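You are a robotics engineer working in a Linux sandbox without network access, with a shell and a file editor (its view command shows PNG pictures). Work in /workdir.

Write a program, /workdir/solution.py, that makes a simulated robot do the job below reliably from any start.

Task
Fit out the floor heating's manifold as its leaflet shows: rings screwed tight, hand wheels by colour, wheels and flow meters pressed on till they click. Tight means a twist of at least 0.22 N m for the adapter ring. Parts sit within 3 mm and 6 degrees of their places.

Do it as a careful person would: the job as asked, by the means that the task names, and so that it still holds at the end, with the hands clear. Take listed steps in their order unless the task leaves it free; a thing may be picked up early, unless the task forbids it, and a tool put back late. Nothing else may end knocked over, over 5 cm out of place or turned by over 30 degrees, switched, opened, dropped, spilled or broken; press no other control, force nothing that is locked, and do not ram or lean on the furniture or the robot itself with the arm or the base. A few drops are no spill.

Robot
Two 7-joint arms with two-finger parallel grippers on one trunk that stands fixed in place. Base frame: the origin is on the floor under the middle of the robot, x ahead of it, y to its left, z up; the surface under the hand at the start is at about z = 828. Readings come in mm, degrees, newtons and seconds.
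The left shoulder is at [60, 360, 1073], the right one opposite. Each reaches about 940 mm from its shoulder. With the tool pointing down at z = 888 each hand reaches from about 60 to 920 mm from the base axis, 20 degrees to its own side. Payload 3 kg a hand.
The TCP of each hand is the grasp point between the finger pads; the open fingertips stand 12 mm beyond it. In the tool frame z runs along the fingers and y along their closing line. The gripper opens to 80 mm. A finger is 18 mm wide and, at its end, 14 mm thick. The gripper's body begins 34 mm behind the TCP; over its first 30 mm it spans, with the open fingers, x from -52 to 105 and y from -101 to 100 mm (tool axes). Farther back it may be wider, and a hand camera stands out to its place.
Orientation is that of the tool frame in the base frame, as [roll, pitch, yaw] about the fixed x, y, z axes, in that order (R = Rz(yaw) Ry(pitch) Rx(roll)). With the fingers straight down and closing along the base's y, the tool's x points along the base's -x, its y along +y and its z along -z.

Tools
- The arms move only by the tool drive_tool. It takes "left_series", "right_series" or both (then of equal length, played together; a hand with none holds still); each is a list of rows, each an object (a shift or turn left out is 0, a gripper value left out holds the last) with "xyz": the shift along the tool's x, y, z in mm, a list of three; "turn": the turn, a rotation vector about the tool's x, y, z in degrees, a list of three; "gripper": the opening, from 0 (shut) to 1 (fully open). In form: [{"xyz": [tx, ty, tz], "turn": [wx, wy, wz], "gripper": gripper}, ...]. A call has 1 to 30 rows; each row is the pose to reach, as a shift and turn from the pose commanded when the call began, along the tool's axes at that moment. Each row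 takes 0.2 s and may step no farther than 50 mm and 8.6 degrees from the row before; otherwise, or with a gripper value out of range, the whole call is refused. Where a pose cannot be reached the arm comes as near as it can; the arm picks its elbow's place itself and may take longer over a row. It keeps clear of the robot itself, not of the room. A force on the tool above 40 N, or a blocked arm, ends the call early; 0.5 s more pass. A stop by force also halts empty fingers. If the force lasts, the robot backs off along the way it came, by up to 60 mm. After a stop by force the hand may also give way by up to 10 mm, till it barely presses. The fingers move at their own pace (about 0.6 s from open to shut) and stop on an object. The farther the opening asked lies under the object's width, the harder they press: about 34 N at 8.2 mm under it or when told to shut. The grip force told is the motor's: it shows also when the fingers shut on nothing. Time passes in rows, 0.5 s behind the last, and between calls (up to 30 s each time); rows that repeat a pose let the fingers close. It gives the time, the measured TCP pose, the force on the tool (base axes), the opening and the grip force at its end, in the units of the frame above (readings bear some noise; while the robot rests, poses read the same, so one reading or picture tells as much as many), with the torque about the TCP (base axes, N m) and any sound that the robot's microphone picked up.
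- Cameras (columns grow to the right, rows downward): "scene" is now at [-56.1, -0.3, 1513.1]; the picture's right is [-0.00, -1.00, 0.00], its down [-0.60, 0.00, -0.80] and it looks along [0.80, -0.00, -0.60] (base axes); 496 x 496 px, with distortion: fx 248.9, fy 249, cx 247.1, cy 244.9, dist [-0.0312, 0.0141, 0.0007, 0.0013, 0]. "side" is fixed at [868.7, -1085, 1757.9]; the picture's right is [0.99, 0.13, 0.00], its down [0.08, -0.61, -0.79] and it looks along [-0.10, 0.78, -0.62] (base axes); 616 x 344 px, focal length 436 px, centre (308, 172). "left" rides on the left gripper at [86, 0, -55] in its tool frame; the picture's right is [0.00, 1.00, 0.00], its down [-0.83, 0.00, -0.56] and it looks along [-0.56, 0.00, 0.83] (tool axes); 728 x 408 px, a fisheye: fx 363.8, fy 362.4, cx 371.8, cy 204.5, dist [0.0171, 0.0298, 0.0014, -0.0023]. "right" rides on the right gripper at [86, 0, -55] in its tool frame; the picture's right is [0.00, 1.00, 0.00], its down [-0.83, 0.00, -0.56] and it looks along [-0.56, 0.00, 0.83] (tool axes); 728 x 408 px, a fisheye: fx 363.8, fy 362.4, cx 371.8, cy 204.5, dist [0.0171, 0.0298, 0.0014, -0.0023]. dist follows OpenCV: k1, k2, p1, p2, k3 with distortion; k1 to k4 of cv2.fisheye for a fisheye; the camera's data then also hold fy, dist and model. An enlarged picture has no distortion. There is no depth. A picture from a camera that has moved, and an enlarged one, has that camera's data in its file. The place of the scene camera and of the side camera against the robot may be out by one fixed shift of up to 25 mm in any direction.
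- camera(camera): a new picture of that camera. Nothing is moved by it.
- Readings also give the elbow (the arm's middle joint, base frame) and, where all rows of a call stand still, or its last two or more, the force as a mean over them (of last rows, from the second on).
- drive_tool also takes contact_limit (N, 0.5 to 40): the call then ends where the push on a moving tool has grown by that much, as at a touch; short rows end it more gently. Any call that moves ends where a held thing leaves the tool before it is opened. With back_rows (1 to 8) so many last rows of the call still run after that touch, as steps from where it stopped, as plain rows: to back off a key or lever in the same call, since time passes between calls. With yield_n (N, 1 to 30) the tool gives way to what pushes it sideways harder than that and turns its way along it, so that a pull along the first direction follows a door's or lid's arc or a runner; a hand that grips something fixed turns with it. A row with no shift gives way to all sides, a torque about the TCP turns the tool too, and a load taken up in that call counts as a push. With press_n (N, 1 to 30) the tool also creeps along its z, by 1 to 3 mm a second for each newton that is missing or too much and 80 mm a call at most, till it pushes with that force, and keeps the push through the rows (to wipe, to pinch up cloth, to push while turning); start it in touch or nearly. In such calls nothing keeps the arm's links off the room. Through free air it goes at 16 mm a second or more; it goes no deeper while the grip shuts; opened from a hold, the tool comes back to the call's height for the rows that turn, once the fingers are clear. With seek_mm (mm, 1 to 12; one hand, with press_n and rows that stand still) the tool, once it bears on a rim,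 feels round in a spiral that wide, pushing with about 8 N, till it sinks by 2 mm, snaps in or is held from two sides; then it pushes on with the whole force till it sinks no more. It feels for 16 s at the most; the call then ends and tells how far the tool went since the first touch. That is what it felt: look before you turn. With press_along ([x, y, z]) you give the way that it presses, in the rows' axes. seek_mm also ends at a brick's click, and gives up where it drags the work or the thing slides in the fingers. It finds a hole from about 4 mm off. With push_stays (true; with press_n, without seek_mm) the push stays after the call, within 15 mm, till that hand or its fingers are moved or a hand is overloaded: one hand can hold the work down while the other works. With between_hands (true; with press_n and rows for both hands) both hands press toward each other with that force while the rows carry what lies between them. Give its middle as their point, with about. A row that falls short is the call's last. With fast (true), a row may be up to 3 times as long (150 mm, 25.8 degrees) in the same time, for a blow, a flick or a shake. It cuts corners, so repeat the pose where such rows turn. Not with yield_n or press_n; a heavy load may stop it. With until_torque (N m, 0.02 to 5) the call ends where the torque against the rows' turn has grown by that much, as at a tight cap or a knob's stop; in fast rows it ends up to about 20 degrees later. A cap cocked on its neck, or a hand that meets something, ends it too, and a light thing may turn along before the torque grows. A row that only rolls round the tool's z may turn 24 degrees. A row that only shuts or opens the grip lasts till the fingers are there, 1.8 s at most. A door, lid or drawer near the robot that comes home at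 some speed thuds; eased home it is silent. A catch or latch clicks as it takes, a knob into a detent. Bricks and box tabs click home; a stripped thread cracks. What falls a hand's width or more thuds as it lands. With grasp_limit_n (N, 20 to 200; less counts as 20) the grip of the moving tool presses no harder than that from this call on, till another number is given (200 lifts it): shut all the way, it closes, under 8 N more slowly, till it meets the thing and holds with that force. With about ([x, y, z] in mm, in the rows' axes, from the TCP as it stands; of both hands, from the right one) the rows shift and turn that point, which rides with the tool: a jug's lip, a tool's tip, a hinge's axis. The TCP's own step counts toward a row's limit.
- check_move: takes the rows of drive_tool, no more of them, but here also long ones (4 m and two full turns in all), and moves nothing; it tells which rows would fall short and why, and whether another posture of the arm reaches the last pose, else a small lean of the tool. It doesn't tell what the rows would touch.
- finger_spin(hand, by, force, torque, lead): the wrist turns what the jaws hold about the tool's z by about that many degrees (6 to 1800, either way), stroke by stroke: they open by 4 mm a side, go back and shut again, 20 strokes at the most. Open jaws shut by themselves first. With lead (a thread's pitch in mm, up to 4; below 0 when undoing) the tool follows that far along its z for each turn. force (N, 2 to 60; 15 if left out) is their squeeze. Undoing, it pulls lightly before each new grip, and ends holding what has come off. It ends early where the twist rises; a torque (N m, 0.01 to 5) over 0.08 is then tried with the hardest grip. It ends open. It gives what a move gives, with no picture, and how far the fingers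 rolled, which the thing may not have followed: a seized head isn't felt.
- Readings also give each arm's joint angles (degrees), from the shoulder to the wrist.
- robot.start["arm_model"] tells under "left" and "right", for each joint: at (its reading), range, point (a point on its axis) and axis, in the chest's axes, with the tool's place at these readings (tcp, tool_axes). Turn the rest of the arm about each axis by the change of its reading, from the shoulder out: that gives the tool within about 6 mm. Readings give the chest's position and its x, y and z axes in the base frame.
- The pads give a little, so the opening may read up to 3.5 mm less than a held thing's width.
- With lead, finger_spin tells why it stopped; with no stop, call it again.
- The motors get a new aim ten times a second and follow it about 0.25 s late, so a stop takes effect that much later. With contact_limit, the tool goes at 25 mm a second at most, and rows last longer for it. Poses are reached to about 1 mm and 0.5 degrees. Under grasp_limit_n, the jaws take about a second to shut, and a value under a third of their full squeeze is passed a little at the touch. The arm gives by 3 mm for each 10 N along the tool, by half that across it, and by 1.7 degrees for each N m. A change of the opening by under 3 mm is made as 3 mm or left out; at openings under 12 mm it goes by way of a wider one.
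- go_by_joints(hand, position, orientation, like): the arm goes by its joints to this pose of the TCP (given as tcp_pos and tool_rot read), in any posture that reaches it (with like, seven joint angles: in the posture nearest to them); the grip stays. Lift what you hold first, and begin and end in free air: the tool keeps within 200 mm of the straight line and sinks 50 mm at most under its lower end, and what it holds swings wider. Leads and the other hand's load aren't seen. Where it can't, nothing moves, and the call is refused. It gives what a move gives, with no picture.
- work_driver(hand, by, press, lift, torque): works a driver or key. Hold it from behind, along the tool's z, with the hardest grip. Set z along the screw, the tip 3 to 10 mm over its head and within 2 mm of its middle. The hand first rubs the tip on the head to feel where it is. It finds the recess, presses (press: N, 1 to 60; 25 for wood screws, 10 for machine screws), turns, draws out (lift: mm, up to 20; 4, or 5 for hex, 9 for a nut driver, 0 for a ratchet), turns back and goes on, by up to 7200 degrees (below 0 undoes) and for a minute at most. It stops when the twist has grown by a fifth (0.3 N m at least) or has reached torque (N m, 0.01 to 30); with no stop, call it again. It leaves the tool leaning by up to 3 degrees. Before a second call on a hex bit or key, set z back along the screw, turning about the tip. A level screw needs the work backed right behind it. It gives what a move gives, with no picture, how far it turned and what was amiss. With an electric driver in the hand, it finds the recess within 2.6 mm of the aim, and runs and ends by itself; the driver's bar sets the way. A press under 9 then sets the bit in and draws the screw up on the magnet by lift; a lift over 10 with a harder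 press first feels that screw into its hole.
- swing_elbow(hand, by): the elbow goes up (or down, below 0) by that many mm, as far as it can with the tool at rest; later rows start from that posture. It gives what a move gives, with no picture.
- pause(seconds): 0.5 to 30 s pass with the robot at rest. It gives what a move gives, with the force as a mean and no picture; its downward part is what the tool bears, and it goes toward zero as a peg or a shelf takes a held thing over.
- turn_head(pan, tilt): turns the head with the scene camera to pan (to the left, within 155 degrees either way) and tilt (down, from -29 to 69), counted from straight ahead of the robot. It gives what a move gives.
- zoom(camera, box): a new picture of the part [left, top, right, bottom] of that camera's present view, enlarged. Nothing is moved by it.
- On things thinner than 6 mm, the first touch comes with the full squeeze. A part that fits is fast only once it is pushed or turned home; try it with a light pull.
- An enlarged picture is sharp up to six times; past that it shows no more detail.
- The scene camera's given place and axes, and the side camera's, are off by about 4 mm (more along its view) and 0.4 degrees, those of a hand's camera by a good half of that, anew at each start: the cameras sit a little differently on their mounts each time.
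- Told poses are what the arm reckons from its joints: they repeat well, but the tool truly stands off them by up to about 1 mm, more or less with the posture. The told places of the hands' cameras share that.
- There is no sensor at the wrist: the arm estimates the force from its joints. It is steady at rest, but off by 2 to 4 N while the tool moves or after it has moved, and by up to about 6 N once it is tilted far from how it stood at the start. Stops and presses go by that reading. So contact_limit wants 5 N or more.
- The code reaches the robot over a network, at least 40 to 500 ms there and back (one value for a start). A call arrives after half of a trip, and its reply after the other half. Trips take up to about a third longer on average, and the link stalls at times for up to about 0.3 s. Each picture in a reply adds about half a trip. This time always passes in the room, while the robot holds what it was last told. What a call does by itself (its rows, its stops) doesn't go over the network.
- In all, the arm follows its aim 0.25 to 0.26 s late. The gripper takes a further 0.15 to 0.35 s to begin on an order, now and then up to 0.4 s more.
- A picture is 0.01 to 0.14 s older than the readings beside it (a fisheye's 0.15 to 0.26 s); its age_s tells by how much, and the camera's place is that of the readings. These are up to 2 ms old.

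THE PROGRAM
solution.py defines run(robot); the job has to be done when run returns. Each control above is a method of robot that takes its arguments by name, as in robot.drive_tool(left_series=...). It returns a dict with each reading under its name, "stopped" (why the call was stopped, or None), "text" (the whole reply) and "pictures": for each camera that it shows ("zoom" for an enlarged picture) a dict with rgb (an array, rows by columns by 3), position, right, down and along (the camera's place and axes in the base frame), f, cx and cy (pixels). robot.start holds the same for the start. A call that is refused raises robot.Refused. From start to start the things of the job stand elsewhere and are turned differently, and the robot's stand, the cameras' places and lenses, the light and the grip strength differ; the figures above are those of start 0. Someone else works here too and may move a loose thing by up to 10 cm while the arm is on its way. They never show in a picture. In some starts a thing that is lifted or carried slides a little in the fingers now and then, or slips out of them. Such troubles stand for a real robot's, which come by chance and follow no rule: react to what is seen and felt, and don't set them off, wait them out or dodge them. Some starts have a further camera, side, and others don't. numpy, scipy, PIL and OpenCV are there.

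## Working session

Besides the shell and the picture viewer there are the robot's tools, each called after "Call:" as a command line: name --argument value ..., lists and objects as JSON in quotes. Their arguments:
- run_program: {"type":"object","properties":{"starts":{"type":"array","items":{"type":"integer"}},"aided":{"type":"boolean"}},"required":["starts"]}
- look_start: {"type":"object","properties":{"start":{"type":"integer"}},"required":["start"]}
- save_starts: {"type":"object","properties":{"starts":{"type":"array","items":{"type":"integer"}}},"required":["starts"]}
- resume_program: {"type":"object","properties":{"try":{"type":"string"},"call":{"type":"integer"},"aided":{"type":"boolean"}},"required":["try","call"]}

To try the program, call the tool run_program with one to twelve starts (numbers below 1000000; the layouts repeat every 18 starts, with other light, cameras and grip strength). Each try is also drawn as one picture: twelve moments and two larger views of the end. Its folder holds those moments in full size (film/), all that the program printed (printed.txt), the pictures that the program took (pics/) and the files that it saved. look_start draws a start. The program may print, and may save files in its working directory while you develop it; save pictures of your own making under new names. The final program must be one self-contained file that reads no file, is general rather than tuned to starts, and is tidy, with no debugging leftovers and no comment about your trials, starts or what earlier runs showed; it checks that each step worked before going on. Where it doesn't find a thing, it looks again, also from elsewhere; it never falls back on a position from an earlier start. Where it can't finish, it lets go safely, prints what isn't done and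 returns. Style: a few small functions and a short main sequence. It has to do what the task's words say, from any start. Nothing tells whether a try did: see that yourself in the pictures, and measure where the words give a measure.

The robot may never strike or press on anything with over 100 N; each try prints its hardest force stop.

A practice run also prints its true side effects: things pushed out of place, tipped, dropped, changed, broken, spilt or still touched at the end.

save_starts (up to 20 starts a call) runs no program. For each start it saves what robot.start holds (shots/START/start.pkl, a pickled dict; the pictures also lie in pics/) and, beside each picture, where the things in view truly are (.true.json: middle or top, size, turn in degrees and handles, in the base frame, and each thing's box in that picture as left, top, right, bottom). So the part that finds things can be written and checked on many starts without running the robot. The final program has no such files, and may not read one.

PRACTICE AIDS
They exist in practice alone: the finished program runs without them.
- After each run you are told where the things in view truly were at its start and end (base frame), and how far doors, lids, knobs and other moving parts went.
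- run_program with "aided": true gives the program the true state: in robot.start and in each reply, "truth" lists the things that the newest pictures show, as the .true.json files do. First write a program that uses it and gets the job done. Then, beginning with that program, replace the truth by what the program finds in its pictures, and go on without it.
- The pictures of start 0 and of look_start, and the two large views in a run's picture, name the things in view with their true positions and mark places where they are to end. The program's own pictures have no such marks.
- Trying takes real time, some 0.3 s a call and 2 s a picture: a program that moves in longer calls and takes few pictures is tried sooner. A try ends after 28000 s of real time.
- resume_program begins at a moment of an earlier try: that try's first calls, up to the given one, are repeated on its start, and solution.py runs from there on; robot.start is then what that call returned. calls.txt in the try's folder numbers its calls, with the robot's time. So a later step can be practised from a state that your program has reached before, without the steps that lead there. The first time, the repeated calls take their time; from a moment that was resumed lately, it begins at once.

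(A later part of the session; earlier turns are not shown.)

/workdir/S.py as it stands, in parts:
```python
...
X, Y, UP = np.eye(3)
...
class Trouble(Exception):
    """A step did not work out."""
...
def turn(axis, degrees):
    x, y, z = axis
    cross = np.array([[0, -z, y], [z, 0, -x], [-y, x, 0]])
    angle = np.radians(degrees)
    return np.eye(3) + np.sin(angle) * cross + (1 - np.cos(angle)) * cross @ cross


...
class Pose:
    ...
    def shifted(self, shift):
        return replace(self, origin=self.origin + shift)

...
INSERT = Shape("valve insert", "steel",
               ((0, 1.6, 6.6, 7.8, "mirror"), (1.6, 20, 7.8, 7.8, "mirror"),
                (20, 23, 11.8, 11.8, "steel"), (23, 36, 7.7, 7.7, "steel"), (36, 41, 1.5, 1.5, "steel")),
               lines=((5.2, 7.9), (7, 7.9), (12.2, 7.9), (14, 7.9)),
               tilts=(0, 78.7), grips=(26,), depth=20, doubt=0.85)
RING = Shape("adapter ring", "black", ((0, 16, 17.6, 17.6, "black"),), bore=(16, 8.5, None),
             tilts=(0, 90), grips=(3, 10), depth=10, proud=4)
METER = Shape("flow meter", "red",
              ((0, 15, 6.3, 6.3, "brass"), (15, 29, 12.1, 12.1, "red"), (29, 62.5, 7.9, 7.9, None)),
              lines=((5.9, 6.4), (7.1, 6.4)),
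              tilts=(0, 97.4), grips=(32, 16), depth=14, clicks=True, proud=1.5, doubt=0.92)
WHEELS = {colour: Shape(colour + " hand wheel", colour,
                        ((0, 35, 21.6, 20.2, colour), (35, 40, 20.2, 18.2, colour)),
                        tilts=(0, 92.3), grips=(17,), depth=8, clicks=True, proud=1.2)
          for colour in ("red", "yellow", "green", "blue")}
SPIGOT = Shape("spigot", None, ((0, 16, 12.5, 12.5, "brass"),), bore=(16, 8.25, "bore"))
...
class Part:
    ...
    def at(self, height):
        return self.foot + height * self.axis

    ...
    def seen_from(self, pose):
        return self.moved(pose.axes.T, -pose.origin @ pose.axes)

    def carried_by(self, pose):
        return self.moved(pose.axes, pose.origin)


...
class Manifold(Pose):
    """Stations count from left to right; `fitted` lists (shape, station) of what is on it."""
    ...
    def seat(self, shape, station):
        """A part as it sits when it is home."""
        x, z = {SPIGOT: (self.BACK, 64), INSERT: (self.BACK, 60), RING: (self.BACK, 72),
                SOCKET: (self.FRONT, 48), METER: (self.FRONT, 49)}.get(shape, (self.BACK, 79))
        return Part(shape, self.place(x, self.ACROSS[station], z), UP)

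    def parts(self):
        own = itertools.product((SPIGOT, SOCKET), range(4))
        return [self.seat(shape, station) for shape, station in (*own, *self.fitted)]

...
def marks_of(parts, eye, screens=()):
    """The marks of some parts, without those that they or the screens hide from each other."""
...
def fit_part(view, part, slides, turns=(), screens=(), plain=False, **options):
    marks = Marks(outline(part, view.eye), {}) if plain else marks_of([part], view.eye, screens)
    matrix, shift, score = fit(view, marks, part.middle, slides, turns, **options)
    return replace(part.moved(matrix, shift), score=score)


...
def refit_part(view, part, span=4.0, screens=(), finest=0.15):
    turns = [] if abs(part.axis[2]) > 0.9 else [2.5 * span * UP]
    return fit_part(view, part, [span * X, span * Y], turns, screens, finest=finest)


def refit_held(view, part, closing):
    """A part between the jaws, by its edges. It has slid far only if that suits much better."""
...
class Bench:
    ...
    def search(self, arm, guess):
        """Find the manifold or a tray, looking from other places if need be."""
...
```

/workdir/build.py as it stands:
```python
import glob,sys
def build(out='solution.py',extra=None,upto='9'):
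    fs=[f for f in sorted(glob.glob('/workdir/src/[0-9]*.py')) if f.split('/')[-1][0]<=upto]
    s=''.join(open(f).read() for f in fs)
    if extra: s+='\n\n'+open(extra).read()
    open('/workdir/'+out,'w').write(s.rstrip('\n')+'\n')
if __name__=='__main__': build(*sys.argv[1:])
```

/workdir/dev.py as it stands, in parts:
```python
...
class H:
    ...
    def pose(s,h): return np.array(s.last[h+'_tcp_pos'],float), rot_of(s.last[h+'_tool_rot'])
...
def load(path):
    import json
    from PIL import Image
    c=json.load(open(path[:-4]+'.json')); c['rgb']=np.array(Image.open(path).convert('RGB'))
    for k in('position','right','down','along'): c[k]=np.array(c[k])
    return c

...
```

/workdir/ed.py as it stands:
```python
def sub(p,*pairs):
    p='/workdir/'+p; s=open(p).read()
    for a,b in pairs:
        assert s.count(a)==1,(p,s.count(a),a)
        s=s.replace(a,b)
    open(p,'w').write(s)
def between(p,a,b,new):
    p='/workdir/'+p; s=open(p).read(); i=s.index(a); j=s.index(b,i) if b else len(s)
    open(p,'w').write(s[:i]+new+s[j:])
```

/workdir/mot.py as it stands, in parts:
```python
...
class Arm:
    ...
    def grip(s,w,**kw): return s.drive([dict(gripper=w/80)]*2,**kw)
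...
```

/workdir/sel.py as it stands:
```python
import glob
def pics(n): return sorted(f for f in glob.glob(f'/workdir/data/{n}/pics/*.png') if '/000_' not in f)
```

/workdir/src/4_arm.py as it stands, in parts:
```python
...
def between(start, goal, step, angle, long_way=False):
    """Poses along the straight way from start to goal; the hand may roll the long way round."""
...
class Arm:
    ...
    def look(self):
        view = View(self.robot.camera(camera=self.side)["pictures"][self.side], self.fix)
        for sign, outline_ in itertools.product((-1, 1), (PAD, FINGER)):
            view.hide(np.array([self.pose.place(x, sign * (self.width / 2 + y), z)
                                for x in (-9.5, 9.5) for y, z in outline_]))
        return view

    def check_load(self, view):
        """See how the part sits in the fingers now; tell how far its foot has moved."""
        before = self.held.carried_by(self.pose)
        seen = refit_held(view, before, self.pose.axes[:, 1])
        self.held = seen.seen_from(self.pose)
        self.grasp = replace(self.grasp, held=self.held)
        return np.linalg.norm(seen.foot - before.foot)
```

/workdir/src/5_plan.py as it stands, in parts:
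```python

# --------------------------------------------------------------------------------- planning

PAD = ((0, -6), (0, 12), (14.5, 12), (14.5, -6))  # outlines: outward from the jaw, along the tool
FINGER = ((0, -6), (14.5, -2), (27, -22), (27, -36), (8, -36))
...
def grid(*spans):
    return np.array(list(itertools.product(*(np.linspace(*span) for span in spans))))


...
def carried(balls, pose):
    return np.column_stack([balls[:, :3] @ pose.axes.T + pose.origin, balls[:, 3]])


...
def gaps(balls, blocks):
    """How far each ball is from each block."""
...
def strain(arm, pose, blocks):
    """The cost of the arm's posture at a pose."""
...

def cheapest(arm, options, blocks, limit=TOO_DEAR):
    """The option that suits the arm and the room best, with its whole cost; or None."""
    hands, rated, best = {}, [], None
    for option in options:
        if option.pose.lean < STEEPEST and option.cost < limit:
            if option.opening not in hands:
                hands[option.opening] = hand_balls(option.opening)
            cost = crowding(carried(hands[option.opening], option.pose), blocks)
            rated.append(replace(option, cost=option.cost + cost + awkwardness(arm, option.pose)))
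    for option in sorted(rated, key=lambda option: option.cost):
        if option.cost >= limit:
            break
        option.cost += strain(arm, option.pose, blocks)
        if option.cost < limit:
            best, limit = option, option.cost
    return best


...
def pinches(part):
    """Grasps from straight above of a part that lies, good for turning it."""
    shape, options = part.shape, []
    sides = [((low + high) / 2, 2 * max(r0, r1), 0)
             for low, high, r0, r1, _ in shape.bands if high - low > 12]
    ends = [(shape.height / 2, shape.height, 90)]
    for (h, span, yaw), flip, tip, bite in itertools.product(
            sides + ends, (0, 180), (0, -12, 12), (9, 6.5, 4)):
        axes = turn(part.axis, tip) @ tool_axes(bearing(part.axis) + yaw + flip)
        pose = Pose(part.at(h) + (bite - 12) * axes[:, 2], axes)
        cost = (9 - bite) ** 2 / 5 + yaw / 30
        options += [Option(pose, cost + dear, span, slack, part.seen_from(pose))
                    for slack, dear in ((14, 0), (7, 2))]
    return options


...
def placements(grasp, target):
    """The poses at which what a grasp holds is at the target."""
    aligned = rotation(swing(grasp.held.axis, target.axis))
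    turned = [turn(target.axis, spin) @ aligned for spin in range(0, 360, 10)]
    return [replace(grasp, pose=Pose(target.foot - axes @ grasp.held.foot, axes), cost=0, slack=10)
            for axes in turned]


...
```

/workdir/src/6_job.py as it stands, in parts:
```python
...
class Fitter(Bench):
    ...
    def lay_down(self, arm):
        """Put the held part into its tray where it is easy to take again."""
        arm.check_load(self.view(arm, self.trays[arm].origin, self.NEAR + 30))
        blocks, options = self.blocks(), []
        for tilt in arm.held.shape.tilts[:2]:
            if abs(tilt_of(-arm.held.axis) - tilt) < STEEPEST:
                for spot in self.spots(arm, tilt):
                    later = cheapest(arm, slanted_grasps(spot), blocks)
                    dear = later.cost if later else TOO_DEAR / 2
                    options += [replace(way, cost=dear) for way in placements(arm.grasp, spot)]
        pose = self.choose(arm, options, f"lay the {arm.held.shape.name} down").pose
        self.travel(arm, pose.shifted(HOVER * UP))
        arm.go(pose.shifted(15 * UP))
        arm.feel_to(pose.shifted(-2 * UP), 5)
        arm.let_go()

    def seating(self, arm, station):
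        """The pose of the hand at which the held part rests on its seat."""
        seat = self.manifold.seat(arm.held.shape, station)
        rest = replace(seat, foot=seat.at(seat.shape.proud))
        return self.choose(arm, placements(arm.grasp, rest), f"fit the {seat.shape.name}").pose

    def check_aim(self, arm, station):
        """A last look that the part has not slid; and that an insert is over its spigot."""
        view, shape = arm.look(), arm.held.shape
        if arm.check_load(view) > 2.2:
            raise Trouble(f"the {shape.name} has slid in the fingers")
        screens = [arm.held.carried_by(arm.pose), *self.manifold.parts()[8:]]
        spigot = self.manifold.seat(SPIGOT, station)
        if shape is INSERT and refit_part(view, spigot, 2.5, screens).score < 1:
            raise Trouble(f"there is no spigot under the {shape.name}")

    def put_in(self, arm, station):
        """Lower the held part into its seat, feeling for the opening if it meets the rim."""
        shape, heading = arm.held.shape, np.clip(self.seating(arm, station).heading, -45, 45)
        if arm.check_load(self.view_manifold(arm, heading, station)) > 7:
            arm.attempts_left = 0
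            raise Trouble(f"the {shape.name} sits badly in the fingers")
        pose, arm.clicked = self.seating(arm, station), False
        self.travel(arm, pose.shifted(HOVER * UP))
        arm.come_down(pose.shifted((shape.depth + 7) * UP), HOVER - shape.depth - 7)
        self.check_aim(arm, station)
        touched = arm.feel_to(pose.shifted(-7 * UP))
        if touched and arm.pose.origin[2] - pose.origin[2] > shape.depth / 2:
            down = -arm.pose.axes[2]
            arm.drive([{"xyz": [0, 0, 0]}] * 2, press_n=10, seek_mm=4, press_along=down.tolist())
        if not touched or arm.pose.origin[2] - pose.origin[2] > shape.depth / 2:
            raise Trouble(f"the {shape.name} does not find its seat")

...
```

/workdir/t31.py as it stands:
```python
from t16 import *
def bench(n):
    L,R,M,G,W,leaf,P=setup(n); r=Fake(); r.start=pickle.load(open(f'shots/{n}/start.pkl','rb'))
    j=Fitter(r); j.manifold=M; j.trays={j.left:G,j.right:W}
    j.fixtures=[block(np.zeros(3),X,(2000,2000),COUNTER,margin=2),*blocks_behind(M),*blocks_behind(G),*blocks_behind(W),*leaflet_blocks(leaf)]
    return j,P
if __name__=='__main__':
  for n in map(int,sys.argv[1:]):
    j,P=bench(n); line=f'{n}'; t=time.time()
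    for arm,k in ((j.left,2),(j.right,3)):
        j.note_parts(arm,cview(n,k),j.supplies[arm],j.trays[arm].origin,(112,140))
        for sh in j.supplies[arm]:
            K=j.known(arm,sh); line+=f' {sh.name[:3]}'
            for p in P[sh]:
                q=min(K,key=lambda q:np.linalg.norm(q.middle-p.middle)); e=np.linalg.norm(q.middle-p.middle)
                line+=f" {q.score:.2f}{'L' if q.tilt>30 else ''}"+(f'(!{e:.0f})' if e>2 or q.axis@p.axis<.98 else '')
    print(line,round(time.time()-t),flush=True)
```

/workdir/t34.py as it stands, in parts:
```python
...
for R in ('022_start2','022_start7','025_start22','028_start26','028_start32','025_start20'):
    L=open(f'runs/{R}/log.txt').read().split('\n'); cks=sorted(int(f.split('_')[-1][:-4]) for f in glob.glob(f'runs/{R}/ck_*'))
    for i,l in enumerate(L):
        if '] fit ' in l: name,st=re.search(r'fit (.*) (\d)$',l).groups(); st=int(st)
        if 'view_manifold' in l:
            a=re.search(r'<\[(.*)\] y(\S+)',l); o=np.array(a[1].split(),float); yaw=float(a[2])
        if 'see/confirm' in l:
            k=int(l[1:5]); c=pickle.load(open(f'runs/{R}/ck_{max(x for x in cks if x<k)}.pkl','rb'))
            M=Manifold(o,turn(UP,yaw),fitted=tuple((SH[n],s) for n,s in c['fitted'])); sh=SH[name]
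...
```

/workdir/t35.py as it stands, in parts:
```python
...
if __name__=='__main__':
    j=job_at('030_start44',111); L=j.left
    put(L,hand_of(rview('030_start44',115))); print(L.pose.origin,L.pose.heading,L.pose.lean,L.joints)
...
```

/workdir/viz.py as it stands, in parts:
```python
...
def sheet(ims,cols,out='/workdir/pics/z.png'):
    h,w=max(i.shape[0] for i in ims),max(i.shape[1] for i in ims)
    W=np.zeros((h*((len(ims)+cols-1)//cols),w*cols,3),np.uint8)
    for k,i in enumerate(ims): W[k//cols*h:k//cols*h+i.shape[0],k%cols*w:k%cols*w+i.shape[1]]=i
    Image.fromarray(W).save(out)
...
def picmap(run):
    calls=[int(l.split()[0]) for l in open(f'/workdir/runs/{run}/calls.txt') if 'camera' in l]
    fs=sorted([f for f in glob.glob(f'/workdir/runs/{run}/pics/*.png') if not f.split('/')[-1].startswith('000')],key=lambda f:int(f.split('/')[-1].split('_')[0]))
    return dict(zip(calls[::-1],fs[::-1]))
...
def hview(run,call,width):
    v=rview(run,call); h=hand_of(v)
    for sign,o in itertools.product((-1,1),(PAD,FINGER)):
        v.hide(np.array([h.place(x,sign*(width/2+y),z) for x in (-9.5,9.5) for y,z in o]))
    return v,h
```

```bash
cd /workdir && cat > lg.py <<'E'
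import sys
r,a,b=sys.argv[1],int(sys.argv[2]),int(sys.argv[3])
for l in open(f'/workdir/runs/{r}/log.txt'):
    if l[0]=='[' and a<=int(l[1:5])<=b and not l.rstrip().endswith('inspect'): print(l.rstrip()[:int(sys.argv[4]) if len(sys.argv)>4 else 190])
E
python3 lg.py 032_start35 108 215; echo; python3 lg.py 032_start35 308 365; echo;  python3 lg.py 032_start35 690 760
```

```text
[ 108  171]   set_jaws 31 w31.8 F[-0.3 -0.5 -1.6]
[ 111  175]   view_manifold <[695.5  80.2 828. ] y10.4 s1.85>
[ 111  175]   see/confirm d[0.1 0.  0. ] turn 0.0 s1.58
[ 111  175] -- done step 5
[ 111  175] fit valve insert 0
[ 113  178]   survey val[741. 458.]t0:1.32 ada[608. 438.]t0:1.60 ada[575. 502.]t0:1.60 ada[637. 368.]t0:1.52 ada[606. 310.]t0:1.40
[ 113  178]   pick left <opt 0.6 at [740.6 458.1 870. ] h-48 lean0 span15+16>
[ 115  183]     see/pick d[-6.5  0.5  0. ] turn 0.0 s0.02
[ 115  183]     TROUBLE the valve insert is no longer where it was
[ 116  184] fit valve insert 0
[ 120  190]   inspect <valve insert [669.2 393.6 839.7] t79 b76 s1.13>
[ 120  190]   survey ada[608. 438.]t0:1.62 ada[636. 368.]t0:1.59 ada[605. 310.]t0:1.50 ada[575. 502.]t0:1.36 val[669. 394.]t79:1.13
[ 120  190]   pick left <opt 3.6 at [671.7 403.9 847.3] h76 lean0 span16+14>
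[ 122  194]     see/pick d[-0.9 -0.1  0. ] turn 0.0 s1.30
[ 126  202]     feel_to False miss [-0.3 -0.4 -0.1] F[-0.1 -1.2 -1.2]
[ 130  207]     set_jaws 0 w14.8 F[ 0.5 -1.  -1.6]
[ 131  208]   lay_down left
[ 133  211]     see/held d[1.8 0.  1.4] foot[1.7 0.  1.9] turn 1.5 s0.37
[ 133  211]     choose lay the valve insert down <opt 3.6 at [659.8 471.5 845.5] h-140 lean2 span16+10>
[ 137  222]     feel_to True miss [0.7 0.1 3.7] F[-3.5 -0.9 -2.3]
[ 139  224]     set_jaws 30 w29.6 F[-0.5 -0.7 -1.6]
[ 145  236]   inspect <valve insert [662.  479.2 839.7] t79 b-145 s1.18>
[ 145  236]   survey ada[575. 502.]t0:1.65 ada[608. 438.]t0:1.59 ada[637. 368.]t0:1.49 ada[606. 310.]t0:1.41 val[662. 479.]t79:1.18
[ 145  236]   pick left <opt 4.8 at [630.4 457.1 853.5] h35 lean28 span15+16>
[ 147  240]     see/pick d[0.1 0.8 0. ] turn 2.2 s1.16
[ 150  245]     feel_to False miss [ 0.  -0.1  0. ] F[-1.6 -0.2 -1.4]
[ 152  248]     set_jaws 0 w13.7 F[-1.4  0.4 -1.5]
[ 153  249]   put_in left 0
[ 153  249]     choose fit the valve insert <opt 3.4 at [720.  173.3 928.5] h-90 lean51 span15+10>
[ 155  253]     view_manifold <[695.7  80.7 828. ] y10.5 s1.38>
[ 155  253]     see/held d[ 0.1 -0.1 -1. ] foot[-0.5  0.5 -1.9] turn 3.2 s0.57
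[ 155  253]     choose fit the valve insert <opt 2.9 at [721.1 174.3 929.6] h-80 lean48 span15+10>
[ 160  263]     feel_to False miss [-0.6  0.3 -0.9] F[-1.  -1.3 -4.3]
[ 164  266]     see/held d[-0.1  0.5 -0.2] foot[-0.1  0.7 -0.2] turn 0.6 s0.56
[ 164  266]     see/check_aim d[-3.9 -3.9  0. ] turn 0.0 s0.00
[ 164  266]     TROUBLE there is no spigot under the valve insert
[ 165  268] fit valve insert 0
[ 165  268]   put_in left 0
[ 165  268]     choose fit the valve insert <opt 3.0 at [719.1 174.  929.8] h-100 lean47 span15+10>
[ 167  272]     view_manifold <[695.7  80.4 828. ] y10.5 s1.37>
[ 167  272]     see/held d[ 0.5 -0.5  0.5] foot[ 0.7 -0.7  0.7] turn -0.9 s0.62
[ 167  272]     choose fit the valve insert <opt 3.1 at [719.1 174.2 930. ] h-100 lean48 span15+10>
[ 172  282]     feel_to False miss [-0.6  0.1 -0.5] F[ 0.1  0.7 -2.9]
[ 176  285]     see/held d[0.2 1.3 0.1] foot[0.3 2.1 0.1] turn 2.1 s0.58
[ 176  285]     see/check_aim d[-3.9 -3.9  0. ] turn 0.0 s0.00
[ 176  285]     TROUBLE there is no spigot under the valve insert
[ 177  286] fit valve insert 0
[ 177  286]   lay_down left
[ 180  293]     see/held d[1.1 0.  0.7] foot[0.9 0.  0.4] turn 1.0 s0.63
[ 180  293]     choose lay the valve insert down <opt 2.4 at [607.6 374.9 874.5] h0 lean45 span15+10>
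[ 183  303]     feel_to False miss [-0.5  0.3  1.2] F[-0.2 -1.6  0.2]
[ 185  305]     set_jaws 31 w31.8 F[ 0.3 -2.1 -2.8]
[ 188  310]   survey val[603. 375.]t0:1.85 ada[608. 437.]t0:1.61 ada[575. 502.]t0:1.47 ada[605. 309.]t0:1.43 ada[636. 367.]t0:1.36
[ 188  310]   pick left <opt 0.2 at [603.1 374.8 870. ] h-0 lean0 span15+16>
[ 190  313]     see/pick d[-0.1  0.4  0. ] turn 0.0 s1.67
[ 194  320]     feel_to False miss [-0.   0.2 -0.3] F[-0.4 -3.2 -0.1]
[ 196  322]     set_jaws 0 w14.1 F[-1.  -3.  -0.4]
[ 197  324]   put_in left 0
[ 197  324]     choose fit the valve insert <opt 0.0 at [720.1 179.5 926. ] h-10 lean0 span15+10>
[ 199  326]     view_manifold <[695.7  80.7 828. ] y10.5 s1.74>
[ 199  326]     see/held d[ 0.2 -0.   0.3] foot[-0.3  0.   0.3] turn 1.3 s0.42
[ 199  326]     choose fit the valve insert <opt 0.0 at [719.5 179.9 925.7] h-10 lean1 span15+10>
[ 203  333]     feel_to False miss [-0.3 -0.2 -0.9] F[ 0.8 -0.3 -0.6]
[ 207  336]     see/held d[ 0.2 -0.  -0.3] foot[ 0.4 -0.1 -0.3] turn -0.7 s0.52
[ 207  336]     see/check_aim d[-0.1 -0.3  0. ] turn 0.0 s1.73
[ 208  339]     feel_to True miss [-0.1 -0.3  7.1] F[-0.2 -1.7 -1.7]
[ 210  341]   set_jaws 31 w31.1 F[-1.6 -0.9 -1. ]
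[ 213  345]   view_manifold <[694.8  79.6 828. ] y10.6 s1.79>
[ 213  345]   see/confirm d[ 0.  -0.4  0. ] turn 0.0 s1.51
[ 213  345] -- done step 6
[ 213  345] fit adapter ring 3

[ 309  486]   view_manifold <[694.7  80.4 828. ] y10.7 s1.61>
[ 309  486]   see/confirm d[-0.5 -0.2  0. ] turn 0.0 s1.36
[ 309  486] -- done step 9
[ 309  486] fit adapter ring 0
[ 313  492]   inspect <adapter ring [575.  501.9 832. ] t0 b0 s1.51>
[ 313  492]   survey ada[575. 502.]t0:1.51
[ 313  492]   pick left <opt 0.4 at [575.  501.9 847. ] h84 lean0 span35+16>
[ 315  497]     see/pick d[ 0.3 -0.1  0. ] turn 0.0 s1.70
[ 317  502]     feel_to False miss [-0.1  0.1  0.1] F[-0.5  1.4 -0.7]
[ 321  511]     set_jaws 0 w37.7 F[-0.9 -1.3 -0.8]
[ 322  512]     set_jaws 51 w50.7 F[-1.1 -1.1 -0.6]
[ 322  512]     TROUBLE the fingers have not got the adapter ring
[ 323  513] fit adapter ring 0
[ 325  517]   survey ada[577. 503.]t0:1.67
[ 325  517]   pick left <opt 0.5 at [577.2 502.7 847. ] h-84 lean0 span35+16>
[ 327  522]     see/pick d[-0.4 -0.5  0. ] turn 0.0 s1.61
[ 331  529]     feel_to False miss [0.2 0.2 0.4] F[-0.4 -0.4  0.1]
[ 335  538]     set_jaws 0 w38.9 F[-1.5 -1.  -1.3]
[ 336  539]     set_jaws 51 w51.1 F[-1.2 -0.3 -1.5]
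[ 336  539]     TROUBLE the fingers have not got the adapter ring
[ 337  541] fit adapter ring 0
[ 339  544]   survey ada[579. 502.]t0:1.63
[ 339  544]   pick left <opt 2.2 at [579.3 501.8 849.6] h-84 lean24 span35+16>
[ 341  550]     see/pick d[-0.4 -0.1  0. ] turn 0.0 s1.58
[ 344  555]     feel_to False miss [ 0.1  0.6 -0.7] F[-1.   0.7 -0.8]
[ 346  562]     set_jaws 0 w38.5 F[-2.1 -0.4 -2.9]
[ 347  563]     set_jaws 51 w51.4 F[-1.6  0.2 -2.7]
[ 347  563]     TROUBLE the fingers have not got the adapter ring
[ 348  564] fit adapter ring 0
[ 350  569]   survey ada[580. 502.]t0:1.52
[ 350  569]   pick left <opt 3.5 at [580.3 501.9 855.6] h60 lean12 span35+16>
[ 352  574]     see/pick d[ 0.7 -0.8  0. ] turn 0.0 s1.71
[ 356  580]     feel_to False miss [ 0.  -0.4 -0. ] F[ 0.1 -0.5 -2.3]
[ 358  583]     set_jaws 0 w34.4 F[-1.   0.3 -2.6]
[ 359  584]   put_in left 0
[ 359  584]     choose fit the adapter ring <opt 0.2 at [718.7 179.6 927.6] h-10 lean12 span35+10>
[ 361  588]     view_manifold <[695.8  80.8 828. ] y10.7 s1.46>
[ 361  588]     see/held d[-0.2  0.   0.3] foot[-0.4  0.1  0.4] turn 1.5 s0.93
[ 361  588]     choose fit the adapter ring <opt 0.2 at [719.6 180.  927.3] h-10 lean14 span35+10>

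[ 690 1170]   view_manifold <[693.   82.7 828. ] y10.3 s1.91>
[ 690 1170]   see/confirm d[-0.6  0.   0. ] turn 0.0 s1.91
[ 690 1170] -- done step 18
[ 690 1170] fit flow meter 0
[ 696 1178]   inspect <flow meter [ 590.5 -302.8  847.9] t97 b-32 s1.55> <flow meter [ 739.3 -328.9  847.9] t97 b82 s1.43>
[ 696 1178]   survey flo[ 698. -342.]t0:1.76 flo[ 654. -293.]t0:1.70 flo[ 590. -303.]t97:1.55 flo[ 739. -329.]t97:1.43
[ 696 1178]   pick right <opt 0.4 at [ 698.  -341.9  877.6] h-0 lean12 span16+16>
[ 698 1183]     see/pick d[ 0.3 -0.3  0. ] turn 0.0 s1.80
[ 702 1189]     feel_to False miss [ 0.5 -0.4 -0.7] F[-1.3  0.2  1.9]
[ 706 1194]     set_jaws 0 w15.9 F[-1.8  0.   0.3]
[ 707 1196]   put_in right 0
[ 707 1196]     choose fit the flow meter <opt 0.2 at [640.8 167.7 924.1] h30 lean12 span16+10>
[ 709 1199]     view_manifold <[693.3  82.6 828. ] y10.4 s1.76>
[ 709 1199]     see/held d[10.6  6.  -8.3] foot[ 7.9  4.5 -8.1] turn 5.8 s0.41
[ 709 1199]     TROUBLE the flow meter sits badly in the fingers
[ 709 1199] fit flow meter 0
[ 709 1199]   lay_down right
[ 711 1203]     see/held d[ 0.3 -0.   0. ] foot[ 0.8 -0.  -0.1] turn -1.0 s0.41
[ 711 1203]     choose lay the flow meter down <opt 0.3 at [ 699.7 -154.3  884.7] h10 lean17 span16+10>
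[ 714 1217]     feel_to False miss [-0.3  0.2  0.8] F[-2.   0.3  0.9]
[ 716 1219]     set_jaws 32 w31.8 F[-1.9  0.2  1.3]
[ 723 1228]   inspect <flow meter [ 590.5 -302.6  847.9] t97 b-32 s1.56> <flow meter [ 740.  -329.1  847.9] t97 b83 s1.44>
[ 723 1228]   survey flo[ 654. -293.]t0:1.73 flo[ 703. -154.]t0:1.48 flo[ 590. -303.]t97:1.56 flo[ 740. -329.]t97:1.44
[ 723 1228]   pick right <opt 0.4 at [ 703.4 -154.   877.6] h12 lean12 span16+16>
[ 725 1232]     see/pick d[ 0.9 -0.2  0. ] turn 0.0 s1.57
[ 729 1239]     feel_to False miss [-0.1 -0.1 -0.2] F[-1.9  1.1  0.4]
[ 731 1242]     set_jaws 0 w15.9 F[-1.8  0.9  0.4]
[ 732 1243]   put_in right 0
[ 732 1243]     choose fit the flow meter <opt 0.2 at [641.  167.6 924.1] h30 lean12 span16+10>
[ 734 1246]     view_manifold <[693.   82.8 828. ] y10.3 s1.68>
[ 734 1246]     see/held d[ 0.2  0.  -0. ] foot[-0.6 -0.1 -0. ] turn 1.6 s0.42
[ 734 1246]     choose fit the flow meter <opt 0.2 at [640.3 167.5 924.1] h30 lean14 span16+10>
[ 739 1254]     feel_to False miss [ 0.4 -0.8 -1. ] F[-1.1 -0.3 -0.1]
[ 743 1258]     see/held d[0.3 0.1 0.4] foot[1.2 0.7 0.4] turn -2.1 s0.44
[ 744 1260]     feel_to True miss [0.2 0.2 7.2] F[-0.7  0.8  0.1]
[ 745 1261]   * drive_tool [640.7, 167.8, 924.2] [-179.9, 13.5, -149.8] F [-1.2, 0.0, 2.8] M [0.03, -0.1, 0.05] w 15.9 g 31.1 q4 76.6  []
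[ 746 1262]   * drive_tool [640.7, 167.7, 924.1] [-180.0, 13.6, -149.8] F [-2.7, -1.4, 7.5] M [-0.02, -0.03, 0.05] w 15.9 g 31.5 q4 76.7  []
[ 747 1262]   * drive_tool [640.7, 167.7, 924.0] [179.9, 13.8, -149.8] F [-3.2, -0.4, 9.8] M [0.01, 0.0, 0.05] w 15.9 g 31.0 q4 76.9  []
[ 748 1263]   * drive_tool [640.8, 167.8, 923.9] [179.9, 13.8, -149.8] F [-4.2, -0.8, 13.6] M [-0.08, -0.03, 0.03] w 15.9 g 31.6 q4 76.9  []
[ 749 1264]   * drive_tool [640.7, 167.8, 923.8] [179.9, 14.1, -149.8] F [-3.0, -0.9, 16.1] M [-0.05, -0.06, 0.02] w 15.9 g 31.0 q4 77.2  []
[ 750 1265]   * drive_tool [640.7, 168.0, 923.8] [179.9, 14.1, -149.8] F [-3.5, -1.5, 19.2] M [-0.09, -0.04, 0.03] w 15.9 g 31.8 q4 77.2  []
[ 751 1266]   * drive_tool [641.5, 168.5, 922.6] [179.9, 14.3, -149.8] F [-2.6, -0.9, 22.0] M [-0.12, -0.02, 0.0] w 15.9 g 31.8 q4 77.1  ['heard: snap']
[ 752 1268]   * drive_tool [641.6, 168.6, 922.6] [-180.0, 14.0, -149.8] F [2.4, 4.7, -4.2] M [0.14, -0.33, 0.0] w 15.9 g 31.1 q4 77.0  []
[ 752 1268]   press_home [641.6 168.6 922.6] F[ 2.4  4.7 -4.2]
[ 754 1271]   set_jaws 32 w31.8 F[-1.3  0.2 -0.5]
[ 757 1275]   view_manifold <[693.2  82.8 828. ] y10.5 s1.82>
[ 757 1275]   see/confirm d[-0.3  0.   0. ] turn 0.0 s1.91
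[ 757 1275] -- done step 19
[ 757 1275] fit flow meter 1
```

```bash
cd /workdir && python3 - <<'E'
from viz import *
ims=[]
for r,c in (('032_start31',128),('032_start31',215),('032_start31',228),('032_start35',164),('032_start35',709),('032_start35',711),('032_start35',734),('032_start35',315)):
    im=np.array(Image.open(picmap(r)[c]).convert('RGB'))[60:408,120:620].copy(); cv2.putText(im,f'{r} {c}',(3,14),0,.5,(255,255,0)); ims.append(im)
sheet(ims,3)
E
```

```text
(no output)
```

View /workdir/pics/z.png

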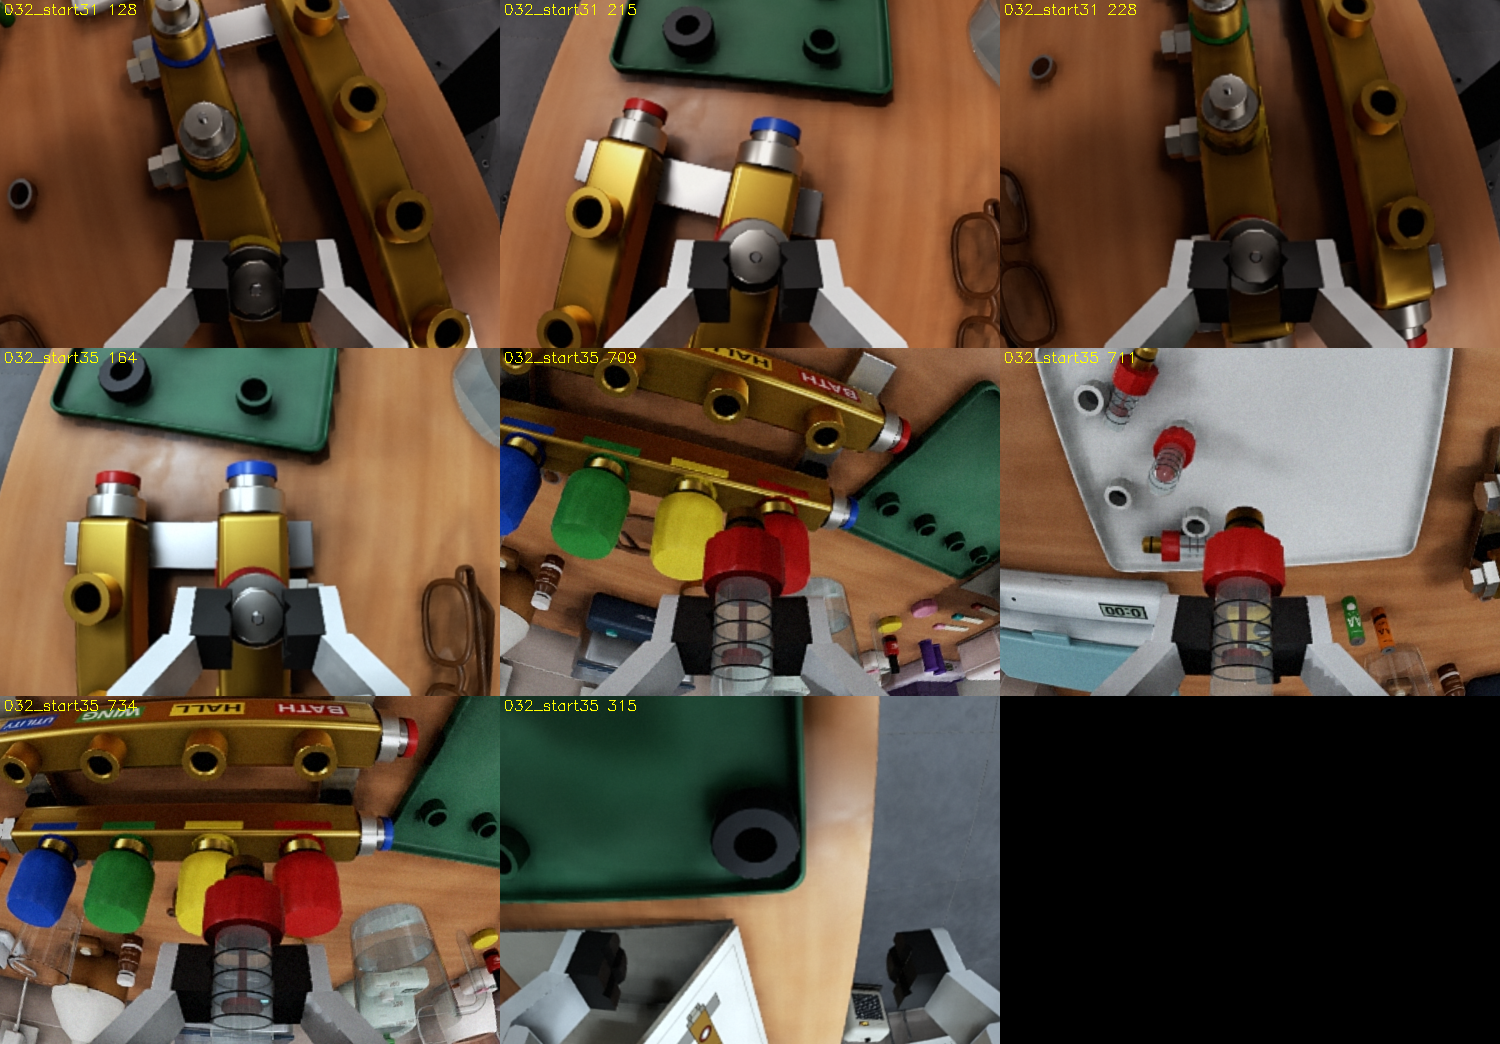

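```bash
cd /workdir && cat > t36.py <<'E'
from viz import *
import re
SH={s.name:s for s in (INSERT,RING,METER,*WHEELS.values())}
res={}
for R in ('030_start38','030_start44','032_start31','032_start35'):
    L=open(f'runs/{R}/log.txt').read().split('\n'); cks=sorted(int(f.split('_')[-1][:-4]) for f in glob.glob(f'runs/{R}/ck_*'))
    for i,l in enumerate(L):
        if '] fit ' in l: name,st=re.search(r'fit (.*) (\d)$',l).groups(); st=int(st)
        if 'view_manifold <' in l:
            a=re.search(r'<\[(.*)\] y(\S+)',l); o=np.array(a[1].split(),float); yaw=float(a[2])
        if 'see/held' in l and 'feel_to' in L[i-1]:
            k=int(l[1:5]); c=pickle.load(open(f'runs/{R}/ck_{max(x for x in cks if x<k)}.pkl','rb'))
            M=Manifold(o,turn(UP,yaw),fitted=tuple((SH[n],s) for n,s in c['fitted'])); sh=SH[name]
            v,h=hview(R,k,{INSERT:14,RING:35,METER:16}.get(sh,41))
            load_=M.seat(sh,st); load_=replace(load_,foot=load_.at(sh.proud+sh.depth+7))
            def sc(M): return max(fit_part(v,p,[2.5*X,2.5*Y],screens=[load_,*M.parts()],finest=.5).score for p in M.parts())
            res.setdefault(name.split()[-1],[]).append([sc(M),sc(M.shifted(12*X)),sc(M.shifted(25*Y)),sc(M.shifted(-30*X))])
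for k,r in res.items():
    r=np.array(r); print(k,np.sort(r[:,0])[:8],'moved',np.sort(r[:,1:].ravel())[::-1][:6],np.median(r[:,1:]))
E
time python3 t36.py
```

```text
insert [0.37 0.94 1.67 1.73 1.74 1.76 1.76 1.77] moved [1.39 1.35 1.29 1.28 1.25 1.24] 0.7461905351285218
ring [0.   1.33 1.37 1.42 1.44 1.51 1.68 1.74] moved [1.28 1.25 1.22 1.2  1.19 1.18] 0.8622419175534708
wheel [1.49 1.58 1.61 1.68 1.69 1.72 1.72 1.76] moved [1.12 0.94 0.93 0.92 0.91 0.84] 0.6071967544042358
meter [1.47 1.64 1.73 1.79 1.81 1.82 1.84 1.87] moved [1.49 1.32 1.25 1.23 1.11 1.11] 0.9381000897950811
real	0m20.759s
user	0m20.768s
sys	0m0.145s
```

```bash
cd /workdir && python3 - <<'E'
from ed import *
between('src/6_job.py','    def check_aim(','    def put_in(','''    def check_aim(self, arm, station):
        """A last look that the part has not slid; and that an insert is over its spigot."""
        view, shape, before = arm.look(), arm.held.shape, arm.held
        arm.check_load(view)
        if np.linalg.norm(np.cross(arm.held.foot - before.foot, before.axis)) > 2.2:
            raise Trouble(f"the {shape.name} has slid in the fingers")
        screens = [arm.held.carried_by(arm.pose), *self.manifold.parts()[8:]]
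        spigot = self.manifold.seat(SPIGOT, station)
        in_sight = len(marks_of([spigot], view.eye, screens).edges) > 30
        if shape is INSERT and in_sight and refit_part(view, spigot, 2.5, screens).score < 1:
            raise Trouble(f"there is no spigot under the {shape.name}")

''')
sub('src/6_job.py',('''            arm.attempts_left = 0
            raise''','''            raise'''),
('placements(arm.grasp, spot)','placements(arm.load, spot)'),('placements(arm.grasp, rest)','placements(arm.load, rest)'))
between('src/4_arm.py','    def check_load(','\n\n# ---------','''    def check_load(self, view):
        """See how the part sits in the fingers; tell how far its foot is from where it was put."""
        taken = self.grasp.held.carried_by(self.pose)
        seen = refit_held(view, taken, self.pose.axes[:, 1])
        self.held = seen.seen_from(self.pose)
        return np.linalg.norm(seen.foot - taken.foot)

    @property
    def load(self):
        return replace(self.grasp, held=self.held)
''')
sub('src/5_plan.py',('''        option.cost += strain(arm, option.pose, blocks)
''','''        option.cost += strain(arm, option.pose, blocks) + 20 * catches(option, blocks)
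'''),('def cheapest(','''def catches(option, blocks):
    """Whether there is anything between the open fingers and what they are to grip."""
    if not option.held:
        return False
    swept = grid((-9, 9, 5), (option.span / 2 + 1.2, option.opening / 2, 4), (7, 12, 2), (0, 0, 1))
    return gaps(carried(np.vstack([swept, swept * [1, -1, 1, 1]]), option.pose), blocks).min() < -0.3


def cheapest('''),
('''    sides = [((low + high) / 2, 2 * max(r0, r1), 0)
             for low, high, r0, r1, _ in shape.bands if high - low > 12]
''','''    sides = [(h, 2 * max(r0, r1), 0) for low, high, r0, r1, _ in shape.bands if high - low > 12
             for h in ((low + high) / 2, low + 11, high - 11)]
'''))
sub('t36.py',('''            def sc(M): return max(fit_part(v,p,[2.5*X,2.5*Y],screens=[load_,*M.parts()],finest=.5).score for p in M.parts())
''','''            if sh is not INSERT: continue
            def sc(M): return refit_part(v,M.seat(SPIGOT,st),2.5,[load_,*M.parts()[8:]]).score
            print(R,k,len(marks_of([M.seat(SPIGOT,st)],v.eye,[load_,*M.parts()[8:]]).edges),round(sc(M),2),f'lean {h.lean:.0f}')
'''))
E
python3 t36.py | awk '{printf "%s | ", $0} END {print ""}';(python3 t33.py 1 5 7 > o1.txt & sleep 2; python3 t33.py 10 11 15 > o2.txt; wait); cat o1.txt o2.txt
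```

```text
insert [0.37 0.94 1.67 1.73 1.74 1.76 1.76 1.77] moved [1.39 1.35 1.29 1.28 1.25 1.24] 0.7461905351285218 | ring [0.   1.33 1.37 1.42 1.44 1.51 1.68 1.74] moved [1.28 1.25 1.22 1.2  1.19 1.18] 0.8622419175534708 | wheel [1.49 1.58 1.61 1.68 1.69 1.72 1.72 1.76] moved [1.12 0.94 0.93 0.92 0.91 0.84] 0.6071967544042358 | meter [1.47 1.64 1.73 1.79 1.81 1.82 1.84 1.87] moved [1.49 1.32 1.25 1.23 1.11 1.11] 0.9381000897950811 | 
1 1 [ 2. 21. 16.] t78 b69 12.1(h61,s51) 3.0 span41 0.3
1 1 [ 13. 115.  16.] t78 b176 NONE None 0.2
   nudge 0.0 89.99999999999999 [ 0. 23.  0.] 0.5
1 1 [-34. -68.  16.] t78 b180 NONE 3.5 span41 0.3
1 1 [ 73. -48.  16.] t78 b92 NONE 6.7 span41 0.3
1 8 [-11.  23.  16.] t78 b69 17.3(h69,s51) 3.0 span41 0.3
1 8 [  8. 115.  16.] t78 b168 NONE None 0.3
   nudge 19.999999999999993 89.99999999999999 [ 0. 25.  4.] 0.6
1 8 [-42. -67.  16.] t78 b174 NONE 3.5 span41 0.3
1 8 [ 61. -46.  16.] t78 b88 NONE 5.7 span16 0.3
5 1 [-65.  71.  16.] t78 b24 NONE 5.8 span16 0.3
5 1 [ 61. -66.  16.] t78 b-174 NONE 20.8 span16 0.3
   nudge 19.999999999999993 30.00000000000003 [34. 20.  4.] 0.6
5 1 [-40.   1.  16.] t78 b141 NONE 7.9 span41 0.3
5 8 [  63. -115.   16.] t78 b-179 NONE 27.0 span16 0.3
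   nudge 0.0 -1.4033418597069752e-14 [41.  0.  4.] 0.4
5 8 [-65.  71.  16.] t78 b24 NONE 6.5 span16 0.3
5 8 [ 63. -53.  16.] t78 b172 35.3(h-16,s-51) 3.1 span16 0.3
5 8 [-41.   1.  16.] t78 b141 NONE 5.7 span41 0.3
7 8 [ 31. -58.  16.] t78 b-139 11.2(h-131,s51) 17.4 span15 0.4
7 8 [ 16. -23.  16.] t78 b11 NONE 6.3 span16 0.4
10 1 [ 24. -78.  16.] t78 b57 34.6(h49,s51) 10.3 span41 0.2
10 1 [48. -1. 16.] t78 b179 NONE 10.7 span41 0.2
10 8 [-37.  40.  20.] t63 b-164 7.0(h-164,s24) 16.2 span15 0.3
10 8 [ 23. -78.  16.] t78 b57 8.1(h49,s51) 10.2 span41 0.2
10 8 [48. -1. 16.] t78 b179 17.3(h179,s45) 10.7 span41 0.2
10 8 [-21.  -3.  16.] t78 b124 6.6(h134,s45) 32.3 span15 0.2
   nudge 0.0 -90.00000000000001 [-35.   0.  -4.] 0.6
11 1 [-3. 17. 16.] t78 b-144 NONE 3.1 span16 0.3
11 1 [-20.  -9.  16.] t78 b178 40.3(h7,s-51) 47.0 span15 0.3
   nudge 19.999999999999993 59.99999999999997 [-35.  20.   4.] 0.6
11 8 [-3. 16. 16.] t78 b-144 NONE 3.1 span16 0.3
11 8 [-20. -10.  16.] t78 b178 40.3(h7,s-51) 47.0 span15 0.3
   nudge 19.999999999999993 59.99999999999997 [-35.  20.   4.] 0.6
11 8 [  52. -117.   20.] t63 b-153 NONE 10.7 span41 0.3
11 8 [  7. -73.  16.] t78 b84 4.7(h84,s45) 2.3 span15 0.3
15 1 [-19.  -8.  16.] t78 b172 42.2(h-8,s-51) 3.0 span16 0.2
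15 8 [34. 99. 25.] t33 b-24 1.6(h-24,s24) 2.6 span15 1.3
15 8 [-15.  -8.  16.] t78 b172 41.1(h-8,s-45) 5.0 span41 0.2
15 8 [33. 12. 16.] t78 b-177 8.4(h11,s-51) 5.1 span15 0.2Traceback (most recent call last):
  File "<stdin>", line 18, in <module>
  File "/workdir/ed.py", line 8, in between
    p='/workdir/'+p; s=open(p).read(); i=s.index(a); j=s.index(b,i) if b else len(s)
                                                       ~~~~~~~^^^^^
ValueError: substring not found
```

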